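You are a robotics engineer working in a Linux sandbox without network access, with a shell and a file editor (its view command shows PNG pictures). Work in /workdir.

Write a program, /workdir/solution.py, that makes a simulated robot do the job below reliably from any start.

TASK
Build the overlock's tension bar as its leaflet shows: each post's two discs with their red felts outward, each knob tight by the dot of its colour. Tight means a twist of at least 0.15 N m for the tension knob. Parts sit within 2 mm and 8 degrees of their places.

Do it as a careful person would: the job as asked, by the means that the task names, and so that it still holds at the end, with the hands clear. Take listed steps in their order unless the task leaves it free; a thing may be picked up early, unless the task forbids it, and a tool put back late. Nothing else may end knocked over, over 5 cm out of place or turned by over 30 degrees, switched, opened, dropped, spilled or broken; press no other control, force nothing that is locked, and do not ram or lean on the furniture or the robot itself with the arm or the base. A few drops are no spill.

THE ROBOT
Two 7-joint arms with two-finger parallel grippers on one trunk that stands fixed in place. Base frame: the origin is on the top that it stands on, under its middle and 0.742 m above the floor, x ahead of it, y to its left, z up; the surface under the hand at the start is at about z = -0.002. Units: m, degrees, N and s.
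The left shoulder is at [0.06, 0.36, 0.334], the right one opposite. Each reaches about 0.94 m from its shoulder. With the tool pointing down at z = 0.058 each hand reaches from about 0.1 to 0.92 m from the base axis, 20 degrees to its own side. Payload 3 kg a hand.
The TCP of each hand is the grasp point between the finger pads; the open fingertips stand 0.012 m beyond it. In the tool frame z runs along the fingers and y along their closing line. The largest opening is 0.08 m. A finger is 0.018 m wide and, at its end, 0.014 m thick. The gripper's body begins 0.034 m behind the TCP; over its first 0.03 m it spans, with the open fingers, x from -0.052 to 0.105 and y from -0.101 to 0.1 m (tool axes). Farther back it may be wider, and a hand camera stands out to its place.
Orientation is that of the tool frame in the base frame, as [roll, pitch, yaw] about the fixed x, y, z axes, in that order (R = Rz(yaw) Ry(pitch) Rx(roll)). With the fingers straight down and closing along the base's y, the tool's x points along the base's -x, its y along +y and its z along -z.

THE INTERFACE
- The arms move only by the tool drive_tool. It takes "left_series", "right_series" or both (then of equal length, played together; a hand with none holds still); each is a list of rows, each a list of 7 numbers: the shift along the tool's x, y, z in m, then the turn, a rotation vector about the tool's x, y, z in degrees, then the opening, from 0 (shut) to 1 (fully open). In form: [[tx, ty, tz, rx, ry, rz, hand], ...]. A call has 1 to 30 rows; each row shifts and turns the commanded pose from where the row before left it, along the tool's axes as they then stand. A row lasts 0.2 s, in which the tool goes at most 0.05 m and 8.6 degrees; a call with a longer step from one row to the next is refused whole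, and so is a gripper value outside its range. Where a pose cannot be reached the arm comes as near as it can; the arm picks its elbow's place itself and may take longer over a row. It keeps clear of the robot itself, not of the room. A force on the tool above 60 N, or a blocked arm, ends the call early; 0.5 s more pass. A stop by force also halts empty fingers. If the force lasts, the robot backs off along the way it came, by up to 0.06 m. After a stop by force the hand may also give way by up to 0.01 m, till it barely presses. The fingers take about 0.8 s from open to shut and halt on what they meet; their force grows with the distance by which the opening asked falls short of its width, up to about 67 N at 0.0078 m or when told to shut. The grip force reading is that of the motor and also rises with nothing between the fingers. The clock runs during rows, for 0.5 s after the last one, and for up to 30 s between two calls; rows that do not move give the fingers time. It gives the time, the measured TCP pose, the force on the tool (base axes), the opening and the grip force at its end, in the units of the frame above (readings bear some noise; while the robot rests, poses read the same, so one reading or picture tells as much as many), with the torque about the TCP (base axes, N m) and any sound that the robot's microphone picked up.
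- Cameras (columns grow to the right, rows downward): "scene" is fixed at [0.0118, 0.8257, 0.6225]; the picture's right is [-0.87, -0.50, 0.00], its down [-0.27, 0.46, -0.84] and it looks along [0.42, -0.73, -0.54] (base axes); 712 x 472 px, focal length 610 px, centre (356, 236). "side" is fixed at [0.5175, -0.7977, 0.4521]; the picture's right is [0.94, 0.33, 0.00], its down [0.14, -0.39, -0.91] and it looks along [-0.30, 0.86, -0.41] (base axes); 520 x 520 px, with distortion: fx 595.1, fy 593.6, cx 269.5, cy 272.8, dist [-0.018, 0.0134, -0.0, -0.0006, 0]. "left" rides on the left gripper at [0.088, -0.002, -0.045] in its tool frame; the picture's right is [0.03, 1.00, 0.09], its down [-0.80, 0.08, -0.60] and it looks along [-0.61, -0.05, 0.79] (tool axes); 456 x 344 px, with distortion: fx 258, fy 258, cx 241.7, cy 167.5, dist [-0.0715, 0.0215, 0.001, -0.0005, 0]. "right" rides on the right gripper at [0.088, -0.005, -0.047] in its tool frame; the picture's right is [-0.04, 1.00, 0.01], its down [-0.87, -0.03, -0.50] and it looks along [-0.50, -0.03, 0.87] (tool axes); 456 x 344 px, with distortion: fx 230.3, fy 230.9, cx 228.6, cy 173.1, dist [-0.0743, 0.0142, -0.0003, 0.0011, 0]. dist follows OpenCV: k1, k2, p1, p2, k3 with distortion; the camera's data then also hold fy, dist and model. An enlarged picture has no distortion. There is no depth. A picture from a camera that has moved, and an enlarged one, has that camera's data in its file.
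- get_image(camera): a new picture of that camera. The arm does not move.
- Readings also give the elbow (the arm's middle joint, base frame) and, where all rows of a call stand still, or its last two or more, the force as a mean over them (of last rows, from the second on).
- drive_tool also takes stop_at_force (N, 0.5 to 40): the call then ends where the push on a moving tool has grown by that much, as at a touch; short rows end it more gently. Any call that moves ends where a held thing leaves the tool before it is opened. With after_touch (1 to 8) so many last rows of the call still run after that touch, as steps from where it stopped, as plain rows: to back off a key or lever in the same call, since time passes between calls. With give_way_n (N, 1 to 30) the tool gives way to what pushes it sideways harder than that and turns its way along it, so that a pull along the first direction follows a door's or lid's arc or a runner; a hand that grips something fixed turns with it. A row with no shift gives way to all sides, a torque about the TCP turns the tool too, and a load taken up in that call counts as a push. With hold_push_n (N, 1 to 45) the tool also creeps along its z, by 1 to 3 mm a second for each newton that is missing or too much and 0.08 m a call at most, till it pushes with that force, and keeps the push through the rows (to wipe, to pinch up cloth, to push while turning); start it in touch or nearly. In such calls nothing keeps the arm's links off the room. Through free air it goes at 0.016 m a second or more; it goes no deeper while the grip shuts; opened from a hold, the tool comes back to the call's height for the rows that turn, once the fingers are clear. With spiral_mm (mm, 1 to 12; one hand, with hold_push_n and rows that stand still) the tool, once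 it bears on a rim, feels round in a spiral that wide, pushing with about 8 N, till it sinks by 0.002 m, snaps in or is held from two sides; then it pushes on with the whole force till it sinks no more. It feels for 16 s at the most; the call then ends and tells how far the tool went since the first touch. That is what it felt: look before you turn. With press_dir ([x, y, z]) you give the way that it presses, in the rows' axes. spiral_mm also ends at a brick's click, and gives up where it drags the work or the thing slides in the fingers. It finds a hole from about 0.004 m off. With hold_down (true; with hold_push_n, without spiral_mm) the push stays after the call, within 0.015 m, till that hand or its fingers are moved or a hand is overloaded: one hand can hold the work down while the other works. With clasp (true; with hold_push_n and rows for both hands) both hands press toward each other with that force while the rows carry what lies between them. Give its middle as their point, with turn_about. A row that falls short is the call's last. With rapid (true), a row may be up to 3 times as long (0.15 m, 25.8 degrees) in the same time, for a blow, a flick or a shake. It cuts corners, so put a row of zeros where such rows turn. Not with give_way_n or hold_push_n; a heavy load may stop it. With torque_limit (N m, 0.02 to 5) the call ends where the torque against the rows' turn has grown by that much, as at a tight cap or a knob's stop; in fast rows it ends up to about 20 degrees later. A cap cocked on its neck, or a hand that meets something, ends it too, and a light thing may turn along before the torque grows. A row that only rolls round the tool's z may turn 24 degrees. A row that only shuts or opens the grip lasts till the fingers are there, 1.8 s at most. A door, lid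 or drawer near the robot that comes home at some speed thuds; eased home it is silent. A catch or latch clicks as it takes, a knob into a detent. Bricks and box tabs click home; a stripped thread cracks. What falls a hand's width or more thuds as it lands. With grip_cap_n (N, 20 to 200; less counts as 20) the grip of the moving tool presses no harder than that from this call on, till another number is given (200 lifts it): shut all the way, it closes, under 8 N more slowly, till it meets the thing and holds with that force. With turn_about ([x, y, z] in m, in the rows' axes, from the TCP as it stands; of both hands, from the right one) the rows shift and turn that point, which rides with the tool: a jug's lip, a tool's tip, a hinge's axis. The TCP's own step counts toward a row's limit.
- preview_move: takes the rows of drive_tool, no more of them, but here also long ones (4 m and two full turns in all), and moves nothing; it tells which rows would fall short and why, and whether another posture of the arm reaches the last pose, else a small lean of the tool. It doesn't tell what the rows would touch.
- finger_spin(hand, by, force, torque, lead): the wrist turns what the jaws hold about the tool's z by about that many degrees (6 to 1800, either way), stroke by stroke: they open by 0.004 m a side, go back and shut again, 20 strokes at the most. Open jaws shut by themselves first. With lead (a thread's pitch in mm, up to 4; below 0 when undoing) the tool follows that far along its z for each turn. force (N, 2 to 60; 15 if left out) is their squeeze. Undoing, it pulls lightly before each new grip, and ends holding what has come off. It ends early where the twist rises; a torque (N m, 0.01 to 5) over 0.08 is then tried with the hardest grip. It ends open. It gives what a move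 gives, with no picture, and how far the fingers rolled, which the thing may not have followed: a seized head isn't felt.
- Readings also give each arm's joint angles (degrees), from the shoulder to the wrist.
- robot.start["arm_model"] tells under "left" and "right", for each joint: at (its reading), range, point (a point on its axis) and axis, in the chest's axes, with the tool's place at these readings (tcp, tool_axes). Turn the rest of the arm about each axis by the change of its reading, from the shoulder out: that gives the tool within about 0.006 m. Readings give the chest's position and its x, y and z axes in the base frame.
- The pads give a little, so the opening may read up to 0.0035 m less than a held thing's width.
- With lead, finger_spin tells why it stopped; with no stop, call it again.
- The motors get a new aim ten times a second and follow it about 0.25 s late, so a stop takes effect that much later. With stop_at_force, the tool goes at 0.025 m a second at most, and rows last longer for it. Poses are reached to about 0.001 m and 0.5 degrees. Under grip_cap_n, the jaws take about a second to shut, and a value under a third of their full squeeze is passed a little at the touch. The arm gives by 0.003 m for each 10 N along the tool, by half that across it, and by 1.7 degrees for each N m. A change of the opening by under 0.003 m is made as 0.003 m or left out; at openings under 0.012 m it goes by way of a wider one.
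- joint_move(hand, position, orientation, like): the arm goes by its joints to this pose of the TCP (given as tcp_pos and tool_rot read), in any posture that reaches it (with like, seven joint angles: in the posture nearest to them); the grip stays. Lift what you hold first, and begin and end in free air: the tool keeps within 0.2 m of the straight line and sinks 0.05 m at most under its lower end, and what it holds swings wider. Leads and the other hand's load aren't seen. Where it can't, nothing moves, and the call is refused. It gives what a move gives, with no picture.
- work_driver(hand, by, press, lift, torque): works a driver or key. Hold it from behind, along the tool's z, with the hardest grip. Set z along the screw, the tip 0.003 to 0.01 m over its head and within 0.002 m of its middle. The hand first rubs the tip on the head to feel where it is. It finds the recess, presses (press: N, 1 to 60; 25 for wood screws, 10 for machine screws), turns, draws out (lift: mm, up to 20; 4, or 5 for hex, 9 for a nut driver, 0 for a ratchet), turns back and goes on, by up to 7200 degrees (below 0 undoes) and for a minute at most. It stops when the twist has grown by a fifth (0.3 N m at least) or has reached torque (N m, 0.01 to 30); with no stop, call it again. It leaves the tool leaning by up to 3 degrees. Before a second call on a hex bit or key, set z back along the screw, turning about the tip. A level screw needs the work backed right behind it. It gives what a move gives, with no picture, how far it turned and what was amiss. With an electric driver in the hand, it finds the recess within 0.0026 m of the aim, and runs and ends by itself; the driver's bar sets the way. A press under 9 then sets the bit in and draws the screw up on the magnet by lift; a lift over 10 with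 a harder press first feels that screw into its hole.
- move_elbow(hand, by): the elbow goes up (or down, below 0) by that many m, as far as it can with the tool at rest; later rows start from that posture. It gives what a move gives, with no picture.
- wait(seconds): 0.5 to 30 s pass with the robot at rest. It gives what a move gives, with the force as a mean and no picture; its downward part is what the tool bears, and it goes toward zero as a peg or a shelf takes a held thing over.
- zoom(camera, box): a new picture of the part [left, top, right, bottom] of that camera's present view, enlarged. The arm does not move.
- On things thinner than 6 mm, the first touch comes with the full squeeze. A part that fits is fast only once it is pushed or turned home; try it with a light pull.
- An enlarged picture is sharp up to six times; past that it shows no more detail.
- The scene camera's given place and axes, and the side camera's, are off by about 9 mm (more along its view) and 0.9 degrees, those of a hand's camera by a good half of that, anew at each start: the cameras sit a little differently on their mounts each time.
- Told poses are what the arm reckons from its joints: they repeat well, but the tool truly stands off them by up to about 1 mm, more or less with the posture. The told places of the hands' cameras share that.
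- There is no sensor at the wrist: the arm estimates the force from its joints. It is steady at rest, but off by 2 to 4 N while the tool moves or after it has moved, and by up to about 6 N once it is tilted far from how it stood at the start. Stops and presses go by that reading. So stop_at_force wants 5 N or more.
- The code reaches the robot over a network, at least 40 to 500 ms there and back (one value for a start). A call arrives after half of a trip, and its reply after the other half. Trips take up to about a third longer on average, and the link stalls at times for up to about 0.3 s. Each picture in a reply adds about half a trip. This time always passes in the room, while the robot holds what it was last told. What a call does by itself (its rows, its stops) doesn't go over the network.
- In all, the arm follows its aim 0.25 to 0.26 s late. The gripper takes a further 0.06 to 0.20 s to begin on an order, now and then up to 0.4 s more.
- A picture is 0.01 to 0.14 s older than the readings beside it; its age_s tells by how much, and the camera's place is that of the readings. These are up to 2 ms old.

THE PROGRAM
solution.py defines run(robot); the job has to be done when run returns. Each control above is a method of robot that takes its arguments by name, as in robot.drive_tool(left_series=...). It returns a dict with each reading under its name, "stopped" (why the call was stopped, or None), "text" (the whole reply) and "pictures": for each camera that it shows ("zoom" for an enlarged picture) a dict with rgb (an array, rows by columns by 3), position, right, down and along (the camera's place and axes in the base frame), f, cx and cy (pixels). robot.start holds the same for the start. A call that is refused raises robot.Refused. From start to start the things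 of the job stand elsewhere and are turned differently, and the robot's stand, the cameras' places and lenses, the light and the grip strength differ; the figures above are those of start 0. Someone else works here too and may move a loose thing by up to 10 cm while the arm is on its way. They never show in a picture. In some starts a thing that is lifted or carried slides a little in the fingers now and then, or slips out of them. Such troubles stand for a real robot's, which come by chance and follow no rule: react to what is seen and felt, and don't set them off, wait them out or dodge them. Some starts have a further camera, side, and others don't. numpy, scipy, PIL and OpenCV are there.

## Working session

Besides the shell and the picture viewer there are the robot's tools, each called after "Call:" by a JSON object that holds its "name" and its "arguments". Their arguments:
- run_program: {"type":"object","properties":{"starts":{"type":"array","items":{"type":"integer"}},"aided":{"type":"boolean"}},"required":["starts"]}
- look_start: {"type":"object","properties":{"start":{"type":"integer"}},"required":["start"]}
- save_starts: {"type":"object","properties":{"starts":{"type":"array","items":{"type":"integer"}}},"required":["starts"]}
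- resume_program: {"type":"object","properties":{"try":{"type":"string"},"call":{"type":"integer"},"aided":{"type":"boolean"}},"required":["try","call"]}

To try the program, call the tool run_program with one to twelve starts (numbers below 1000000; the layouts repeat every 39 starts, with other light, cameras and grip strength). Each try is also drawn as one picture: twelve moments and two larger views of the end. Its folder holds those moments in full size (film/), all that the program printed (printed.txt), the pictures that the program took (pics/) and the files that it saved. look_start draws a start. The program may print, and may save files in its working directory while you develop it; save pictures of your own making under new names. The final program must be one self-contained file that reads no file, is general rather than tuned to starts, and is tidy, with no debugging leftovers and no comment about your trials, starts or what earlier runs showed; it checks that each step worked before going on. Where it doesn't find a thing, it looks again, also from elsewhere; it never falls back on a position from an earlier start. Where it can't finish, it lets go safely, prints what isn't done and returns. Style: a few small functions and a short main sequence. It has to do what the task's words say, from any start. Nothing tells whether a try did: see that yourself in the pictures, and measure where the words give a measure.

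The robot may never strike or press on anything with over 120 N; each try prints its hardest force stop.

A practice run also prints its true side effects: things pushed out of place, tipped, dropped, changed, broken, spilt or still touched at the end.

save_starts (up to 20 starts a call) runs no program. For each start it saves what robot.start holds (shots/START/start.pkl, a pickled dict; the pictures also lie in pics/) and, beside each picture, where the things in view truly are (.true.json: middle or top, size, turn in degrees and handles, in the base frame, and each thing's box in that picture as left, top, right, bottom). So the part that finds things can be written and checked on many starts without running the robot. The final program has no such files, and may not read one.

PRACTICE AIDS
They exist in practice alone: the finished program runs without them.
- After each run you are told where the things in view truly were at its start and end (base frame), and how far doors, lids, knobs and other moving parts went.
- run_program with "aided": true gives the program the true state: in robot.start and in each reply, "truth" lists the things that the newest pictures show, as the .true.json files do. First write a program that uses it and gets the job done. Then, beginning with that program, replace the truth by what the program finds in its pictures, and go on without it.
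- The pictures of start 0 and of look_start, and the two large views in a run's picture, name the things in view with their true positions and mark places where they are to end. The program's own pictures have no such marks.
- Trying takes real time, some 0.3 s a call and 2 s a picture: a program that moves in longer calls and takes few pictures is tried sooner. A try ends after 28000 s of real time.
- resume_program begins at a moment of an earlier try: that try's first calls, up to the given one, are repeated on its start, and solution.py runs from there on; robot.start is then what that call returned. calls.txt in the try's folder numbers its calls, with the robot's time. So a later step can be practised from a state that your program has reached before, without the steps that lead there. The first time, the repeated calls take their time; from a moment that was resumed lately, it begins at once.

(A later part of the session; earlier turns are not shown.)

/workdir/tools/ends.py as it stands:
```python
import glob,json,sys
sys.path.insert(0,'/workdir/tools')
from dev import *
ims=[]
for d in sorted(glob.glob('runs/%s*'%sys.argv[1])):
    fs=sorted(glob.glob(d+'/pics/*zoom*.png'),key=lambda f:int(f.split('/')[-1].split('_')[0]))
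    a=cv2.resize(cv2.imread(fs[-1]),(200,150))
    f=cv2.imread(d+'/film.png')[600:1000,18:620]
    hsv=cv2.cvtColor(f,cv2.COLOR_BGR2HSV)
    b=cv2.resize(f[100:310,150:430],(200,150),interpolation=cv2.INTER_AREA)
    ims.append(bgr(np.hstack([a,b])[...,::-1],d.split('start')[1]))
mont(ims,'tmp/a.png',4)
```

View /workdir/tmp/a.png

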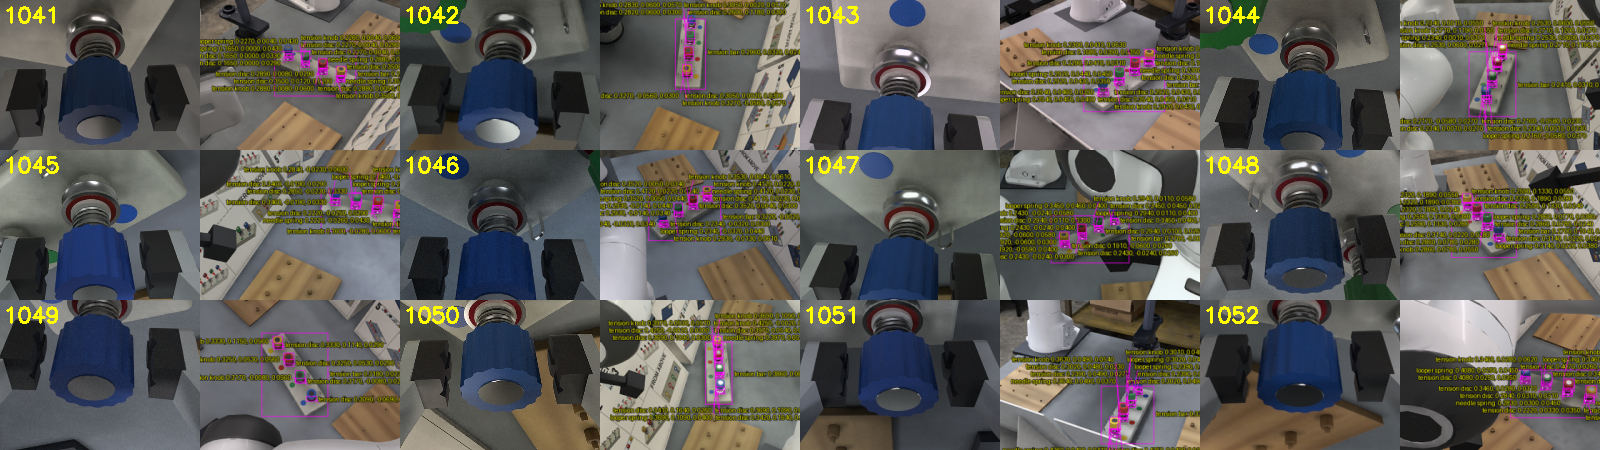

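View /workdir/runs/058_start1050/film.png

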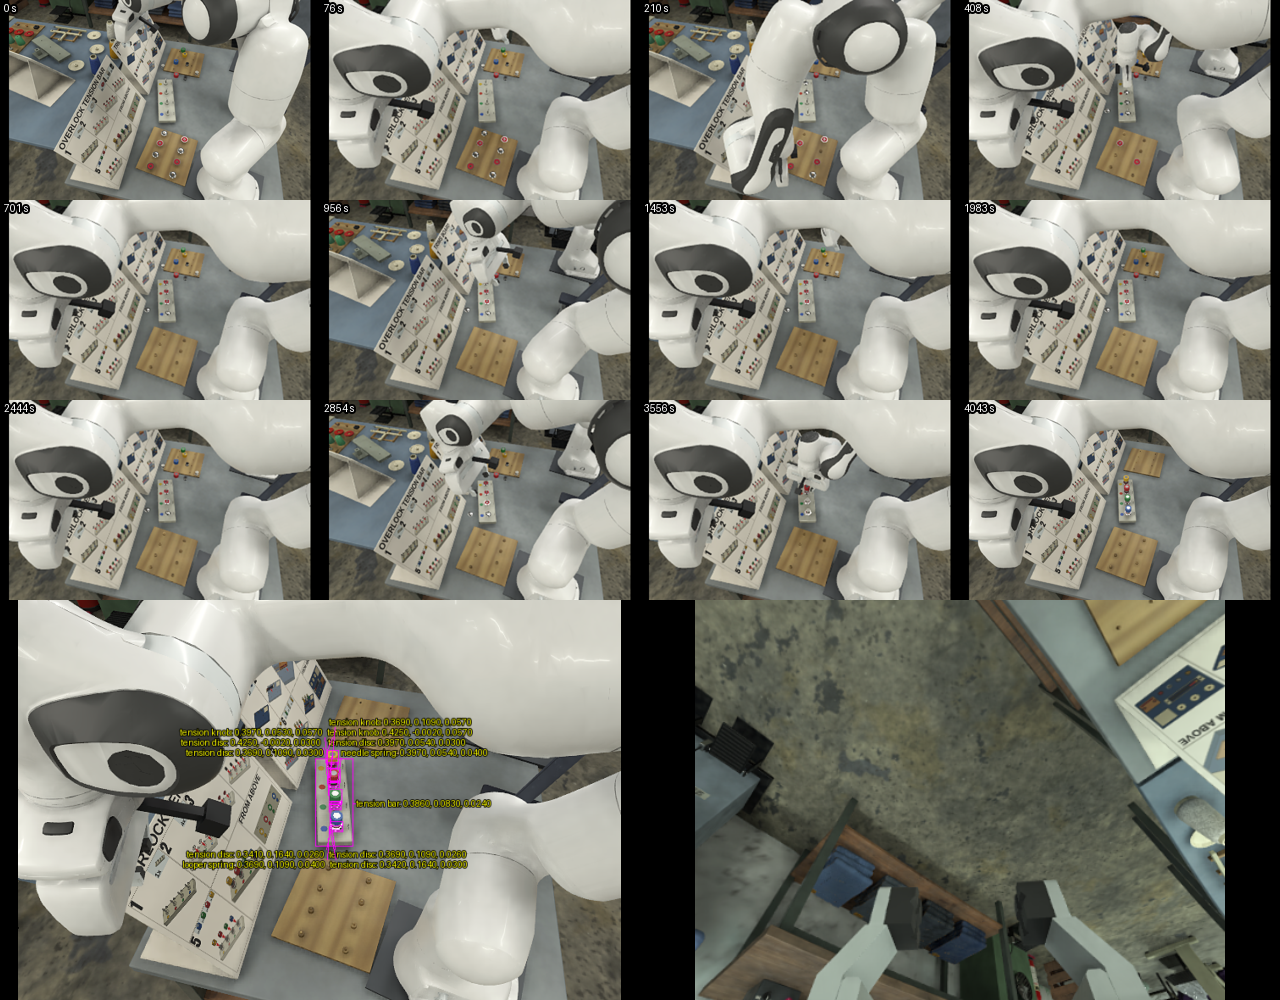

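Call:
{"name": "run_program", "arguments": {"starts": [1014,1015,1016,1017,1018,1019,1020,1021,1022,1023,1024,1025]}}

```text
start 1014: the program ran to its end; ended at 1637 s after 751 calls; force stops 0; side effects: none; picture: runs/059_start1014/film.png
truly, at the start (base frame, m): tension bar middle [0.214, 0.026, 0.028], turned 81.0 degrees; tension disc middle [0.351, -0.134, 0.017], turned -83.0 degrees; tension disc middle [0.44, -0.117, 0.017], turned 107.0 degrees; needle spring middle [0.391, 0.36, 0.014], turned -153.0 degrees; tension disc middle [0.449, -0.168, 0.017], turned -70.0 degrees; tension disc middle [0.361, -0.185, 0.017], turned 99.0 degrees; needle spring middle [0.234, 0.327, 0.014], turned 43.0 degrees; tension disc middle [0.371, -0.237, 0.017], turned -80.0 degrees; tension disc middle [0.46, -0.219, 0.017], turned -91.0 degrees; looper spring middle [0.227, 0.255, 0.014], turned -56.0 degrees; tension disc middle [0.469, -0.27, 0.017], turned 97.0 degrees; tension disc middle [0.381, -0.287, 0.017], turned -86.0 degrees; looper spring middle [0.455, -0.312, 0.006], turned 19.0 degrees; tension knob middle [0.34, 0.347, 0.015], turned -105.0 degrees; tension knob middle [0.356, 0.299, 0.015], turned 167.0 degrees; tension knob middle [0.282, 0.378, 0.015], turned 3.0 degrees
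truly, at the end (base frame, m): tension bar middle [0.212, 0.027, 0.028], turned 78.0 degrees; tension disc middle [0.19, -0.063, 0.029], turned -169.0 degrees; tension disc middle [0.216, 0.059, 0.033], turned -145.0 degrees; needle spring middle [0.19, -0.063, 0.043], turned 28.0 degrees; tension disc middle [0.228, 0.118, 0.029], turned 55.0 degrees; tension disc middle [0.19, -0.064, 0.033], turned 10.0 degrees; needle spring middle [0.203, -0.002, 0.043], turned 71.0 degrees; tension disc middle [0.203, -0.002, 0.029], turned -167.0 degrees; tension disc middle [0.228, 0.118, 0.033], turned 32.0 degrees; looper spring middle [0.216, 0.058, 0.043], turned -36.0 degrees; tension disc middle [0.216, 0.059, 0.029], turned -139.0 degrees; tension disc middle [0.203, -0.002, 0.033], turned 21.0 degrees; looper spring middle [0.228, 0.119, 0.043], turned 144.0 degrees; tension knob middle [0.19, -0.063, 0.061], turned -16.0 degrees; tension knob middle [0.203, -0.003, 0.061], turned -36.0 degrees; tension knob middle [0.215, 0.058, 0.061], turned 100.0 degrees
the black spring on the red post: it is no longer where it was

start 1015: the program ran to its end; ended at 1469 s after 720 calls; force stops 0; side effects: none; picture: runs/059_start1015/film.png
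truly, at the start (base frame, m): tension bar middle [0.357, 0.027, 0.025], turned 19.0 degrees; tension disc middle [0.366, -0.109, 0.014], turned 96.0 degrees; tension disc middle [0.454, -0.086, 0.014], turned -69.0 degrees; needle spring middle [0.373, 0.476, 0.011], turned 123.0 degrees; tension disc middle [0.468, -0.137, 0.014], turned 78.0 degrees; tension disc middle [0.38, -0.159, 0.014], turned 97.0 degrees; needle spring middle [0.263, 0.34, 0.011], turned 11.0 degrees; tension disc middle [0.393, -0.21, 0.014], turned -78.0 degrees; tension disc middle [0.481, -0.187, 0.014], turned 88.0 degrees; looper spring middle [0.238, 0.312, 0.011], turned 134.0 degrees; tension disc middle [0.493, -0.237, 0.014], turned -60.0 degrees; tension disc middle [0.406, -0.259, 0.014], turned -85.0 degrees; looper spring middle [0.373, -0.315, 0.003], turned 39.0 degrees; tension knob middle [0.317, 0.403, 0.013], turned -24.0 degrees; tension knob middle [0.428, -0.082, 0.013], turned 36.0 degrees; tension knob middle [0.413, 0.309, 0.013], turned 106.0 degrees
truly, at the end (base frame, m): tension bar middle [0.355, 0.029, 0.025], turned 18.0 degrees; tension disc middle [0.265, 0.002, 0.027], turned 115.0 degrees; tension disc middle [0.442, 0.061, 0.031], turned 70.0 degrees; needle spring middle [0.324, 0.022, 0.041], turned 51.0 degrees; tension disc middle [0.325, 0.021, 0.027], turned 112.0 degrees; tension disc middle [0.325, 0.022, 0.031], turned 130.0 degrees; needle spring middle [0.265, 0.003, 0.041], turned 120.0 degrees; tension disc middle [0.383, 0.041, 0.027], turned -49.0 degrees; tension disc middle [0.383, 0.041, 0.031], turned 131.0 degrees; looper spring middle [0.443, 0.061, 0.041], turned -93.0 degrees; tension disc middle [0.442, 0.061, 0.027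], turned 25.0 degrees; tension disc middle [0.265, 0.002, 0.031], turned -38.0 degrees; looper spring middle [0.383, 0.041, 0.041], turned 86.0 degrees; tension knob middle [0.266, 0.003, 0.058], turned 170.0 degrees; tension knob middle [0.324, 0.022, 0.058], turned 146.0 degrees; tension knob middle [0.383, 0.041, 0.058], turned 127.0 degrees
the white spring on the blue post: it lies differently

start 1016: the program ran to its end; ended at 1481 s after 745 calls; force stops 0; side effects: none; picture: runs/059_start1016/film.png
truly, at the start (base frame, m): tension bar middle [0.264, 0.065, 0.024], turned -10.0 degrees; tension disc middle [0.347, -0.141, 0.013], turned -69.0 degrees; tension disc middle [0.432, -0.114, 0.013], turned -78.0 degrees; needle spring middle [0.3, 0.398, 0.01], turned 50.0 degrees; tension disc middle [0.449, -0.163, 0.013], turned 121.0 degrees; tension disc middle [0.363, -0.191, 0.013], turned -68.0 degrees; needle spring middle [0.249, 0.416, 0.01], turned -152.0 degrees; tension disc middle [0.379, -0.24, 0.013], turned 113.0 degrees; tension disc middle [0.465, -0.212, 0.013], turned -71.0 degrees; looper spring middle [0.238, 0.262, 0.01], turned 171.0 degrees; tension disc middle [0.481, -0.262, 0.013], turned 103.0 degrees; tension disc middle [0.396, -0.29, 0.013], turned 128.0 degrees; looper spring middle [0.198, 0.292, 0.01], turned -159.0 degrees; tension knob middle [0.251, 0.369, 0.011], turned -5.0 degrees; tension knob middle [0.294, 0.453, 0.011], turned -43.0 degrees; tension knob middle [0.468, -0.286, 0.011], turned 119.0 degrees
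truly, at the end (base frame, m): tension bar middle [0.263, 0.063, 0.024], turned -10.0 degrees; tension disc middle [0.172, 0.082, 0.026], turned -70.0 degrees; tension disc middle [0.233, 0.072, 0.03], turned -82.0 degrees; needle spring middle [0.233, 0.071, 0.04], turned 63.0 degrees; tension disc middle [0.355, 0.05, 0.026], turned 127.0 degrees; tension disc middle [0.172, 0.082, 0.03], turned -64.0 degrees; needle spring middle [0.172, 0.082, 0.04], turned -151.0 degrees; tension disc middle [0.233, 0.071, 0.026], turned 133.0 degrees; tension disc middle [0.294, 0.061, 0.03], turned -50.0 degrees; looper spring middle [0.355, 0.051, 0.04], turned 172.0 degrees; tension disc middle [0.294, 0.06, 0.026], turned 123.0 degrees; tension disc middle [0.355, 0.05, 0.03], turned 148.0 degrees; looper spring middle [0.294, 0.06, 0.04], turned -34.0 degrees; tension knob middle [0.172, 0.082, 0.057], turned -10.0 degrees; tension knob middle [0.233, 0.071, 0.057], turned 127.0 degrees; tension knob middle [0.294, 0.061, 0.057], turned -133.0 degrees
the white spring on the green post: it lies differently

start 1017: the program ran to its end; ended at 1339 s after 675 calls; force stops 0; side effects: none; picture: runs/059_start1017/film.png
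truly, at the start (base frame, m): tension bar middle [0.25, 0.09, 0.028], turned 6.0 degrees; tension disc middle [0.352, -0.217, 0.016], turned -91.0 degrees; tension disc middle [0.442, -0.222, 0.016], turned -83.0 degrees; needle spring middle [0.226, 0.269, 0.013], turned -43.0 degrees; tension disc middle [0.439, -0.274, 0.016], turned -99.0 degrees; tension disc middle [0.349, -0.269, 0.016], turned -101.0 degrees; needle spring middle [0.347, 0.314, 0.013], turned -96.0 degrees; tension disc middle [0.346, -0.321, 0.016], turned 85.0 degrees; tension disc middle [0.436, -0.326, 0.016], turned -109.0 degrees; looper spring middle [0.372, 0.178, 0.013], turned -53.0 degrees; tension disc middle [0.433, -0.377, 0.016], turned 89.0 degrees; tension disc middle [0.343, -0.373, 0.016], turned 107.0 degrees; looper spring middle [0.3, -0.418, 0.005], turned 57.0 degrees; tension knob middle [0.409, 0.23, 0.015], turned 148.0 degrees; tension knob middle [0.348, 0.223, 0.015], turned 23.0 degrees; tension knob middle [0.292, 0.281, 0.015], turned 51.0 degrees
truly, at the end (base frame, m): tension bar middle [0.252, 0.085, 0.028], turned 6.0 degrees; tension disc middle [0.159, 0.078, 0.029], turned -76.0 degrees; tension disc middle [0.344, 0.098, 0.033], turned -31.0 degrees; needle spring middle [0.221, 0.085, 0.043], turned -62.0 degrees; tension disc middle [0.283, 0.091, 0.029], turned -61.0 degrees; tension disc middle [0.221, 0.085, 0.033], turned -169.0 degrees; needle spring middle [0.159, 0.078, 0.043], turned -120.0 degrees; tension disc middle [0.221, 0.085, 0.029], turned 47.0 degrees; tension disc middle [0.283, 0.091, 0.033], turned -59.0 degrees; looper spring middle [0.283, 0.091, 0.043], turned -61.0 degrees; tension disc middle [0.344, 0.098, 0.029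], turned 141.0 degrees; tension disc middle [0.159, 0.078, 0.033], turned -6.0 degrees; looper spring middle [0.344, 0.098, 0.043], turned -14.0 degrees; tension knob middle [0.159, 0.078, 0.06], turned -130.0 degrees; tension knob middle [0.221, 0.085, 0.06], turned 103.0 degrees; tension knob middle [0.283, 0.092, 0.06], turned 110.0 degrees

start 1018: the program ran to its end; ended at 1638 s after 707 calls; force stops 0; side effects: none; picture: runs/059_start1018/film.png
truly, at the start (base frame, m): tension bar middle [0.274, 0.033, 0.025], turned -73.0 degrees; tension disc middle [0.376, -0.134, 0.013], turned 78.0 degrees; tension disc middle [0.463, -0.116, 0.013], turned -76.0 degrees; needle spring middle [0.24, 0.23, 0.01], turned 114.0 degrees; tension disc middle [0.475, -0.166, 0.013], turned -95.0 degrees; tension disc middle [0.387, -0.185, 0.013], turned 93.0 degrees; needle spring middle [0.291, 0.297, 0.01], turned -88.0 degrees; tension disc middle [0.399, -0.236, 0.013], turned 106.0 degrees; tension disc middle [0.486, -0.216, 0.013], turned 90.0 degrees; looper spring middle [0.261, 0.339, 0.01], turned -128.0 degrees; tension disc middle [0.498, -0.267, 0.013], turned -85.0 degrees; tension disc middle [0.41, -0.287, 0.013], turned -61.0 degrees; looper spring middle [0.438, -0.321, 0.002], turned -4.0 degrees; tension knob middle [0.31, 0.403, 0.012], turned 13.0 degrees; tension knob middle [0.402, 0.247, 0.012], turned -120.0 degrees; tension knob middle [0.329, 0.241, 0.012], turned 120.0 degrees
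truly, at the end (base frame, m): tension bar middle [0.272, 0.032, 0.025], turned -72.0 degrees; tension disc middle [0.247, 0.121, 0.026], turned -161.0 degrees; tension disc middle [0.266, 0.063, 0.03], turned 43.0 degrees; needle spring middle [0.265, 0.062, 0.04], turned -170.0 degrees; tension disc middle [0.284, 0.004, 0.026], turned -138.0 degrees; tension disc middle [0.246, 0.121, 0.03], turned -140.0 degrees; needle spring middle [0.247, 0.121, 0.04], turned -7.0 degrees; tension disc middle [0.265, 0.062, 0.026], turned -117.0 degrees; tension disc middle [0.304, -0.055, 0.03], turned 46.0 degrees; looper spring middle [0.303, -0.056, 0.04], turned 85.0 degrees; tension disc middle [0.303, -0.055, 0.026], turned -129.0 degrees; tension disc middle [0.285, 0.004, 0.03], turned -118.0 degrees; looper spring middle [0.285, 0.004, 0.04], turned -33.0 degrees; tension knob middle [0.247, 0.122, 0.057], turned 125.0 degrees; tension knob middle [0.265, 0.062, 0.057], turned 176.0 degrees; tension knob middle [0.284, 0.003, 0.057], turned 124.0 degrees

start 1019: the program ran to its end; ended at 1389 s after 688 calls; force stops 0; side effects: none; picture: runs/059_start1019/film.png
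truly, at the start (base frame, m): tension bar middle [0.332, 0.037, 0.021], turned -103.0 degrees; tension disc middle [0.252, 0.414, 0.009], turned -72.0 degrees; tension disc middle [0.334, 0.452, 0.009], turned -64.0 degrees; needle spring middle [0.518, -0.069, -0.002], turned -149.0 degrees; tension disc middle [0.356, 0.406, 0.009], turned -81.0 degrees; tension disc middle [0.275, 0.367, 0.009], turned -71.0 degrees; needle spring middle [0.474, -0.283, 0.006], turned 101.0 degrees; tension disc middle [0.297, 0.32, 0.009], turned -73.0 degrees; tension disc middle [0.378, 0.359, 0.009], turned 110.0 degrees; looper spring middle [0.343, -0.3, 0.006], turned 76.0 degrees; tension disc middle [0.401, 0.312, 0.009], turned -70.0 degrees; tension disc middle [0.319, 0.273, 0.009], turned 133.0 degrees; looper spring middle [0.433, -0.146, 0.006], turned -114.0 degrees; tension knob middle [0.515, -0.201, 0.008], turned 3.0 degrees; tension knob middle [0.404, -0.197, 0.008], turned 178.0 degrees; tension knob middle [0.444, -0.228, 0.008], turned 63.0 degrees
truly, at the end (base frame, m): tension bar middle [0.33, 0.037, 0.021], turned -103.0 degrees; tension disc middle [0.34, 0.066, 0.022], turned 108.0 degrees; tension disc middle [0.326, 0.007, 0.026], turned 56.0 degrees; needle spring middle [0.34, 0.066, 0.036], turned 9.0 degrees; tension disc middle [0.325, 0.007, 0.022], turned 11.0 degrees; tension disc middle [0.34, 0.066, 0.026], turned -25.0 degrees; needle spring middle [0.354, 0.127, 0.036], turned -169.0 degrees; tension disc middle [0.354, 0.127, 0.022], turned -37.0 degrees; tension disc middle [0.311, -0.054, 0.026], turned -37.0 degrees; looper spring middle [0.311, -0.054, 0.036], turned -12.0 degrees; tension disc middle [0.311, -0.054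, 0.022], turned 155.0 degrees; tension disc middle [0.355, 0.127, 0.026], turned -177.0 degrees; looper spring middle [0.325, 0.006, 0.036], turned -24.0 degrees; tension knob middle [0.354, 0.127, 0.054], turned -124.0 degrees; tension knob middle [0.34, 0.067, 0.054], turned -13.0 degrees; tension knob middle [0.325, 0.006, 0.054], turned -123.0 degrees

start 1020: the program ran to its end; ended at 1432 s after 672 calls; force stops 0; side effects: none; picture: runs/059_start1020/film.png
truly, at the start (base frame, m): tension bar middle [0.259, -0.081, 0.025], turned -178.0 degrees; tension disc middle [0.38, 0.34, 0.014], turned -111.0 degrees; tension disc middle [0.468, 0.323, 0.014], turned 77.0 degrees; needle spring middle [0.229, -0.217, 0.011], turned 175.0 degrees; tension disc middle [0.459, 0.273, 0.014], turned 86.0 degrees; tension disc middle [0.371, 0.289, 0.014], turned 86.0 degrees; needle spring middle [0.271, -0.395, 0.003], turned -17.0 degrees; tension disc middle [0.362, 0.237, 0.014], turned 76.0 degrees; tension disc middle [0.45, 0.222, 0.014], turned -113.0 degrees; looper spring middle [0.28, -0.276, 0.011], turned 66.0 degrees; tension disc middle [0.441, 0.171, 0.014], turned 58.0 degrees; tension disc middle [0.352, 0.187, 0.014], turned -84.0 degrees; looper spring middle [0.273, -0.316, 0.011], turned 5.0 degrees; tension knob middle [0.34, -0.379, 0.012], turned 136.0 degrees; tension knob middle [0.369, -0.299, 0.012], turned 10.0 degrees; tension knob middle [0.319, -0.204, 0.012], turned 57.0 degrees
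truly, at the end (base frame, m): tension bar middle [0.257, -0.076, 0.025], turned -179.0 degrees; tension disc middle [0.226, -0.079, 0.027], turned -156.0 degrees; tension disc middle [0.164, -0.08, 0.031], turned 25.0 degrees; needle spring middle [0.35, -0.078, 0.041], turned -156.0 degrees; tension disc middle [0.287, -0.079, 0.027], turned 68.0 degrees; tension disc middle [0.287, -0.078, 0.031], turned 56.0 degrees; needle spring middle [0.287, -0.079, 0.041], turned -111.0 degrees; tension disc middle [0.35, -0.078, 0.027], turned 63.0 degrees; tension disc middle [0.226, -0.079, 0.031], turned -143.0 degrees; looper spring middle [0.164, -0.08, 0.041], turned 112.0 degrees; tension disc middle [0.163, -0.08, 0.027], turned 43.0 degrees; tension disc middle [0.349, -0.078, 0.031], turned -99.0 degrees; looper spring middle [0.226, -0.079, 0.041], turned 34.0 degrees; tension knob middle [0.35, -0.078, 0.058], turned -180.0 degrees; tension knob middle [0.288, -0.078, 0.058], turned -174.0 degrees; tension knob middle [0.226, -0.079, 0.058], turned 177.0 degrees

start 1021: the program ran to its end; ended at 1849 s after 754 calls; force stops 0; side effects: none; picture: runs/059_start1021/film.png
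truly, at the start (base frame, m): tension bar middle [0.249, 0.087, 0.024], turned -83.0 degrees; tension disc middle [0.236, 0.466, 0.013], turned 62.0 degrees; tension disc middle [0.324, 0.444, 0.013], turned 83.0 degrees; needle spring middle [0.302, -0.179, 0.01], turned -63.0 degrees; tension disc middle [0.311, 0.394, 0.013], turned 98.0 degrees; tension disc middle [0.223, 0.416, 0.013], turned -123.0 degrees; needle spring middle [0.317, -0.088, 0.002], turned -90.0 degrees; tension disc middle [0.21, 0.366, 0.013], turned 65.0 degrees; tension disc middle [0.297, 0.343, 0.013], turned 86.0 degrees; looper spring middle [0.272, -0.103, 0.002], turned -107.0 degrees; tension disc middle [0.283, 0.293, 0.013], turned 67.0 degrees; tension disc middle [0.196, 0.316, 0.013], turned -108.0 degrees; looper spring middle [0.405, -0.149, 0.01], turned 27.0 degrees; tension knob middle [0.445, -0.123, 0.011], turned -54.0 degrees; tension knob middle [0.345, -0.146, 0.011], turned 3.0 degrees; tension knob middle [0.452, -0.286, 0.011], turned -138.0 degrees
truly, at the end (base frame, m): tension bar middle [0.247, 0.083, 0.024], turned -83.0 degrees; tension disc middle [0.246, 0.114, 0.025], turned 40.0 degrees; tension disc middle [0.262, -0.008, 0.029], turned -134.0 degrees; needle spring middle [0.238, 0.176, 0.039], turned -57.0 degrees; tension disc middle [0.262, -0.008, 0.025], turned 65.0 degrees; tension disc middle [0.238, 0.176, 0.029], turned -112.0 degrees; needle spring middle [0.246, 0.114, 0.039], turned -8.0 degrees; tension disc middle [0.254, 0.053, 0.025], turned 42.0 degrees; tension disc middle [0.246, 0.114, 0.029], turned 157.0 degrees; looper spring middle [0.262, -0.008, 0.039], turned -175.0 degrees; tension disc middle [0.238, 0.176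, 0.025], turned 135.0 degrees; tension disc middle [0.254, 0.053, 0.029], turned -85.0 degrees; looper spring middle [0.254, 0.053, 0.039], turned 138.0 degrees; tension knob middle [0.238, 0.176, 0.057], turned -171.0 degrees; tension knob middle [0.246, 0.114, 0.057], turned -152.0 degrees; tension knob middle [0.254, 0.053, 0.057], turned 163.0 degrees

start 1022: the program ran to its end; ended at 1658 s after 785 calls; force stops 0; side effects: none; picture: runs/059_start1022/film.png
truly, at the start (base frame, m): tension bar middle [0.211, 0.11, 0.027], turned -82.0 degrees; tension disc middle [0.216, 0.483, 0.015], turned 68.0 degrees; tension disc middle [0.303, 0.465, 0.015], turned -105.0 degrees; needle spring middle [0.264, -0.286, 0.012], turned -75.0 degrees; tension disc middle [0.293, 0.414, 0.015], turned 83.0 degrees; tension disc middle [0.205, 0.432, 0.015], turned 94.0 degrees; needle spring middle [0.361, -0.248, 0.012], turned 161.0 degrees; tension disc middle [0.194, 0.381, 0.015], turned -110.0 degrees; tension disc middle [0.282, 0.363, 0.015], turned 83.0 degrees; looper spring middle [0.263, -0.204, 0.012], turned 105.0 degrees; tension disc middle [0.271, 0.311, 0.015], turned -128.0 degrees; tension disc middle [0.183, 0.33, 0.015], turned 69.0 degrees; looper spring middle [0.258, -0.143, 0.012], turned 63.0 degrees; tension knob middle [0.435, -0.24, 0.014], turned 141.0 degrees; tension knob middle [0.441, -0.097, 0.006], turned -89.0 degrees; tension knob middle [0.424, -0.284, 0.014], turned 87.0 degrees
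truly, at the end (base frame, m): tension bar middle [0.208, 0.105, 0.027], turned -82.0 degrees; tension disc middle [0.215, 0.074, 0.028], turned 46.0 degrees; tension disc middle [0.215, 0.075, 0.032], turned -144.0 degrees; needle spring middle [0.207, 0.136, 0.042], turned -100.0 degrees; tension disc middle [0.198, 0.197, 0.028], turned 62.0 degrees; tension disc middle [0.207, 0.135, 0.032], turned 103.0 degrees; needle spring middle [0.198, 0.197, 0.042], turned -55.0 degrees; tension disc middle [0.224, 0.013, 0.028], turned -133.0 degrees; tension disc middle [0.198, 0.197, 0.032], turned 166.0 degrees; looper spring middle [0.215, 0.074, 0.042], turned 70.0 degrees; tension disc middle [0.207, 0.135, 0.028], turned -60.0 degrees; tension disc middle [0.224, 0.013, 0.032], turned 91.0 degrees; looper spring middle [0.224, 0.013, 0.042], turned 11.0 degrees; tension knob middle [0.198, 0.197, 0.06], turned 42.0 degrees; tension knob middle [0.207, 0.136, 0.06], turned 173.0 degrees; tension knob middle [0.216, 0.075, 0.06], turned -26.0 degrees
the black spring on the red post: this is a white spring

start 1023: the program ran to its end; ended at 1432 s after 688 calls; force stops 0; side effects: none; picture: runs/059_start1023/film.png
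truly, at the start (base frame, m): tension bar middle [0.266, 0.019, 0.024], turned -26.0 degrees; tension disc middle [0.292, 0.362, 0.013], turned 102.0 degrees; tension disc middle [0.382, 0.367, 0.013], turned -67.0 degrees; needle spring middle [0.493, -0.298, 0.01], turned -23.0 degrees; tension disc middle [0.385, 0.316, 0.013], turned 107.0 degrees; tension disc middle [0.296, 0.31, 0.013], turned -61.0 degrees; needle spring middle [0.35, -0.19, 0.01], turned 29.0 degrees; tension disc middle [0.299, 0.258, 0.013], turned -79.0 degrees; tension disc middle [0.389, 0.264, 0.013], turned 107.0 degrees; looper spring middle [0.407, -0.17, 0.01], turned 35.0 degrees; tension disc middle [0.392, 0.212, 0.013], turned 93.0 degrees; tension disc middle [0.303, 0.206, 0.013], turned -99.0 degrees; looper spring middle [0.333, -0.259, 0.01], turned 165.0 degrees; tension knob middle [0.449, -0.17, 0.011], turned -34.0 degrees; tension knob middle [0.452, -0.304, 0.011], turned 145.0 degrees; tension knob middle [0.479, -0.221, 0.011], turned -42.0 degrees
truly, at the end (base frame, m): tension bar middle [0.266, 0.02, 0.024], turned -24.0 degrees; tension disc middle [0.182, 0.061, 0.026], turned 43.0 degrees; tension disc middle [0.296, 0.009, 0.03], turned -151.0 degrees; needle spring middle [0.239, 0.036, 0.04], turned 13.0 degrees; tension disc middle [0.296, 0.009, 0.026], turned 23.0 degrees; tension disc middle [0.183, 0.061, 0.03], turned -116.0 degrees; needle spring middle [0.182, 0.061, 0.04], turned 19.0 degrees; tension disc middle [0.239, 0.035, 0.026], turned -135.0 degrees; tension disc middle [0.351, -0.017, 0.03], turned 27.0 degrees; looper spring middle [0.295, 0.009, 0.04], turned 54.0 degrees; tension disc middle [0.351, -0.016, 0.026], turned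 24.0 degrees; tension disc middle [0.239, 0.035, 0.03], turned -137.0 degrees; looper spring middle [0.351, -0.016, 0.04], turned 156.0 degrees; tension knob middle [0.182, 0.061, 0.057], turned 70.0 degrees; tension knob middle [0.239, 0.035, 0.057], turned -126.0 degrees; tension knob middle [0.295, 0.009, 0.057], turned 85.0 degrees

start 1024: the program ran to its end; ended at 1615 s after 813 calls; force stops 0; side effects: none; picture: runs/059_start1024/film.png
truly, at the start (base frame, m): tension bar middle [0.423, 0.02, 0.023], turned -108.0 degrees; tension disc middle [0.429, 0.35, 0.011], turned 91.0 degrees; tension disc middle [0.518, 0.335, 0.011], turned 67.0 degrees; needle spring middle [0.245, -0.18, 0.008], turned 85.0 degrees; tension disc middle [0.509, 0.284, 0.011], turned 87.0 degrees; tension disc middle [0.42, 0.299, 0.011], turned 68.0 degrees; needle spring middle [0.258, -0.217, 0.008], turned 88.0 degrees; tension disc middle [0.411, 0.247, 0.011], turned 72.0 degrees; tension disc middle [0.5, 0.233, 0.011], turned 89.0 degrees; looper spring middle [0.303, -0.218, 0.008], turned 91.0 degrees; tension disc middle [0.492, 0.181, 0.011], turned -121.0 degrees; tension disc middle [0.402, 0.196, 0.011], turned -111.0 degrees; looper spring middle [0.434, -0.307, 0.0], turned 106.0 degrees; tension knob middle [0.418, -0.206, 0.01], turned -75.0 degrees; tension knob middle [0.35, -0.284, 0.01], turned -100.0 degrees; tension knob middle [0.346, -0.204, 0.01], turned -70.0 degrees
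truly, at the end (base frame, m): tension bar middle [0.421, 0.022, 0.023], turned -110.0 degrees; tension disc middle [0.455, 0.109, 0.024], turned 116.0 degrees; tension disc middle [0.455, 0.108, 0.028], turned -73.0 degrees; needle spring middle [0.455, 0.108, 0.038], turned -177.0 degrees; tension disc middle [0.392, -0.067, 0.024], turned 138.0 degrees; tension disc middle [0.392, -0.066, 0.028], turned 48.0 degrees; needle spring middle [0.434, 0.05, 0.038], turned 19.0 degrees; tension disc middle [0.434, 0.05, 0.024], turned 112.0 degrees; tension disc middle [0.434, 0.05, 0.028], turned 139.0 degrees; looper spring middle [0.413, -0.008, 0.038], turned -179.0 degrees; tension disc middle [0.413, -0.009, 0.024], turned -88.0 degrees; tension disc middle [0.413, -0.008, 0.028], turned -54.0 degrees; looper spring middle [0.392, -0.066, 0.038], turned -87.0 degrees; tension knob middle [0.455, 0.108, 0.055], turned 144.0 degrees; tension knob middle [0.434, 0.05, 0.055], turned 69.0 degrees; tension knob middle [0.413, -0.008, 0.055], turned 102.0 degrees
the upper disc on the yellow post: the left arm stopped: stopped in row 7 (left hand): the held thing left the tool; the commanded pose is now the measured one
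the black spring on the red post: the left arm stopped: stopped in row 3 (left hand): the held thing left the tool; the commanded pose is now the measured one
the black spring on the red post: this is a white spring

start 1025: the program ran to its end; ended at 1669 s after 719 calls; force stops 0; side effects: none; picture: runs/059_start1025/film.png
truly, at the start (base frame, m): tension bar middle [0.325, 0.015, 0.026], turned 95.0 degrees; tension disc middle [0.37, -0.168, 0.014], turned -75.0 degrees; tension disc middle [0.459, -0.157, 0.014], turned 80.0 degrees; needle spring middle [0.366, 0.337, 0.011], turned -161.0 degrees; tension disc middle [0.466, -0.209, 0.014], turned -88.0 degrees; tension disc middle [0.376, -0.22, 0.014], turned 89.0 degrees; needle spring middle [0.303, -0.228, 0.003], turned -45.0 degrees; tension disc middle [0.383, -0.272, 0.014], turned -101.0 degrees; tension disc middle [0.472, -0.261, 0.014], turned 103.0 degrees; looper spring middle [0.404, 0.31, 0.011], turned 100.0 degrees; tension disc middle [0.477, -0.312, 0.014], turned -99.0 degrees; tension disc middle [0.389, -0.323, 0.014], turned 101.0 degrees; looper spring middle [0.394, -0.366, 0.003], turned 31.0 degrees; tension knob middle [0.315, 0.326, 0.013], turned -22.0 degrees; tension knob middle [0.307, 0.365, 0.013], turned 10.0 degrees; tension knob middle [0.337, 0.278, 0.013], turned -26.0 degrees
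truly, at the end (base frame, m): tension bar middle [0.325, 0.013, 0.026], turned 91.0 degrees; tension disc middle [0.324, -0.08, 0.027], turned -150.0 degrees; tension disc middle [0.32, 0.106, 0.031], turned -145.0 degrees; needle spring middle [0.323, -0.019, 0.041], turned -84.0 degrees; tension disc middle [0.32, 0.106, 0.027], turned 49.0 degrees; tension disc middle [0.324, -0.08, 0.031], turned 16.0 degrees; needle spring middle [0.324, -0.08, 0.041], turned -109.0 degrees; tension disc middle [0.323, -0.018, 0.027], turned 24.0 degrees; tension disc middle [0.323, -0.018, 0.031], turned -120.0 degrees; looper spring middle [0.32, 0.106, 0.041], turned 116.0 degrees; tension disc middle [0.321, 0.044, 0.027], turned 35.0 degrees; tension disc middle [0.322, 0.044, 0.031], turned -123.0 degrees; looper spring middle [0.322, 0.044, 0.041], turned 166.0 degrees; tension knob middle [0.324, -0.08, 0.059], turned -54.0 degrees; tension knob middle [0.323, -0.018, 0.059], turned 167.0 degrees; tension knob middle [0.322, 0.044, 0.059], turned 131.0 degrees
the white spring on the blue post: it is no longer where it was
```

```bash
cd /workdir && cmp solution.py tmp/final_v3.py && echo same && python3 tools/ends.py 059 && grep -l "Giving up" runs/058_*/printed.txt runs/059_*/printed.txt; grep -c "left the tool" runs/058_*/printed.txt runs/059_*/printed.txt | grep -v ":0"
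```

```text
same
runs/058_start1045/printed.txt:1
runs/058_start1049/printed.txt:1
runs/058_start1050/printed.txt:1
runs/058_start1051/printed.txt:1
runs/059_start1024/printed.txt:2
```

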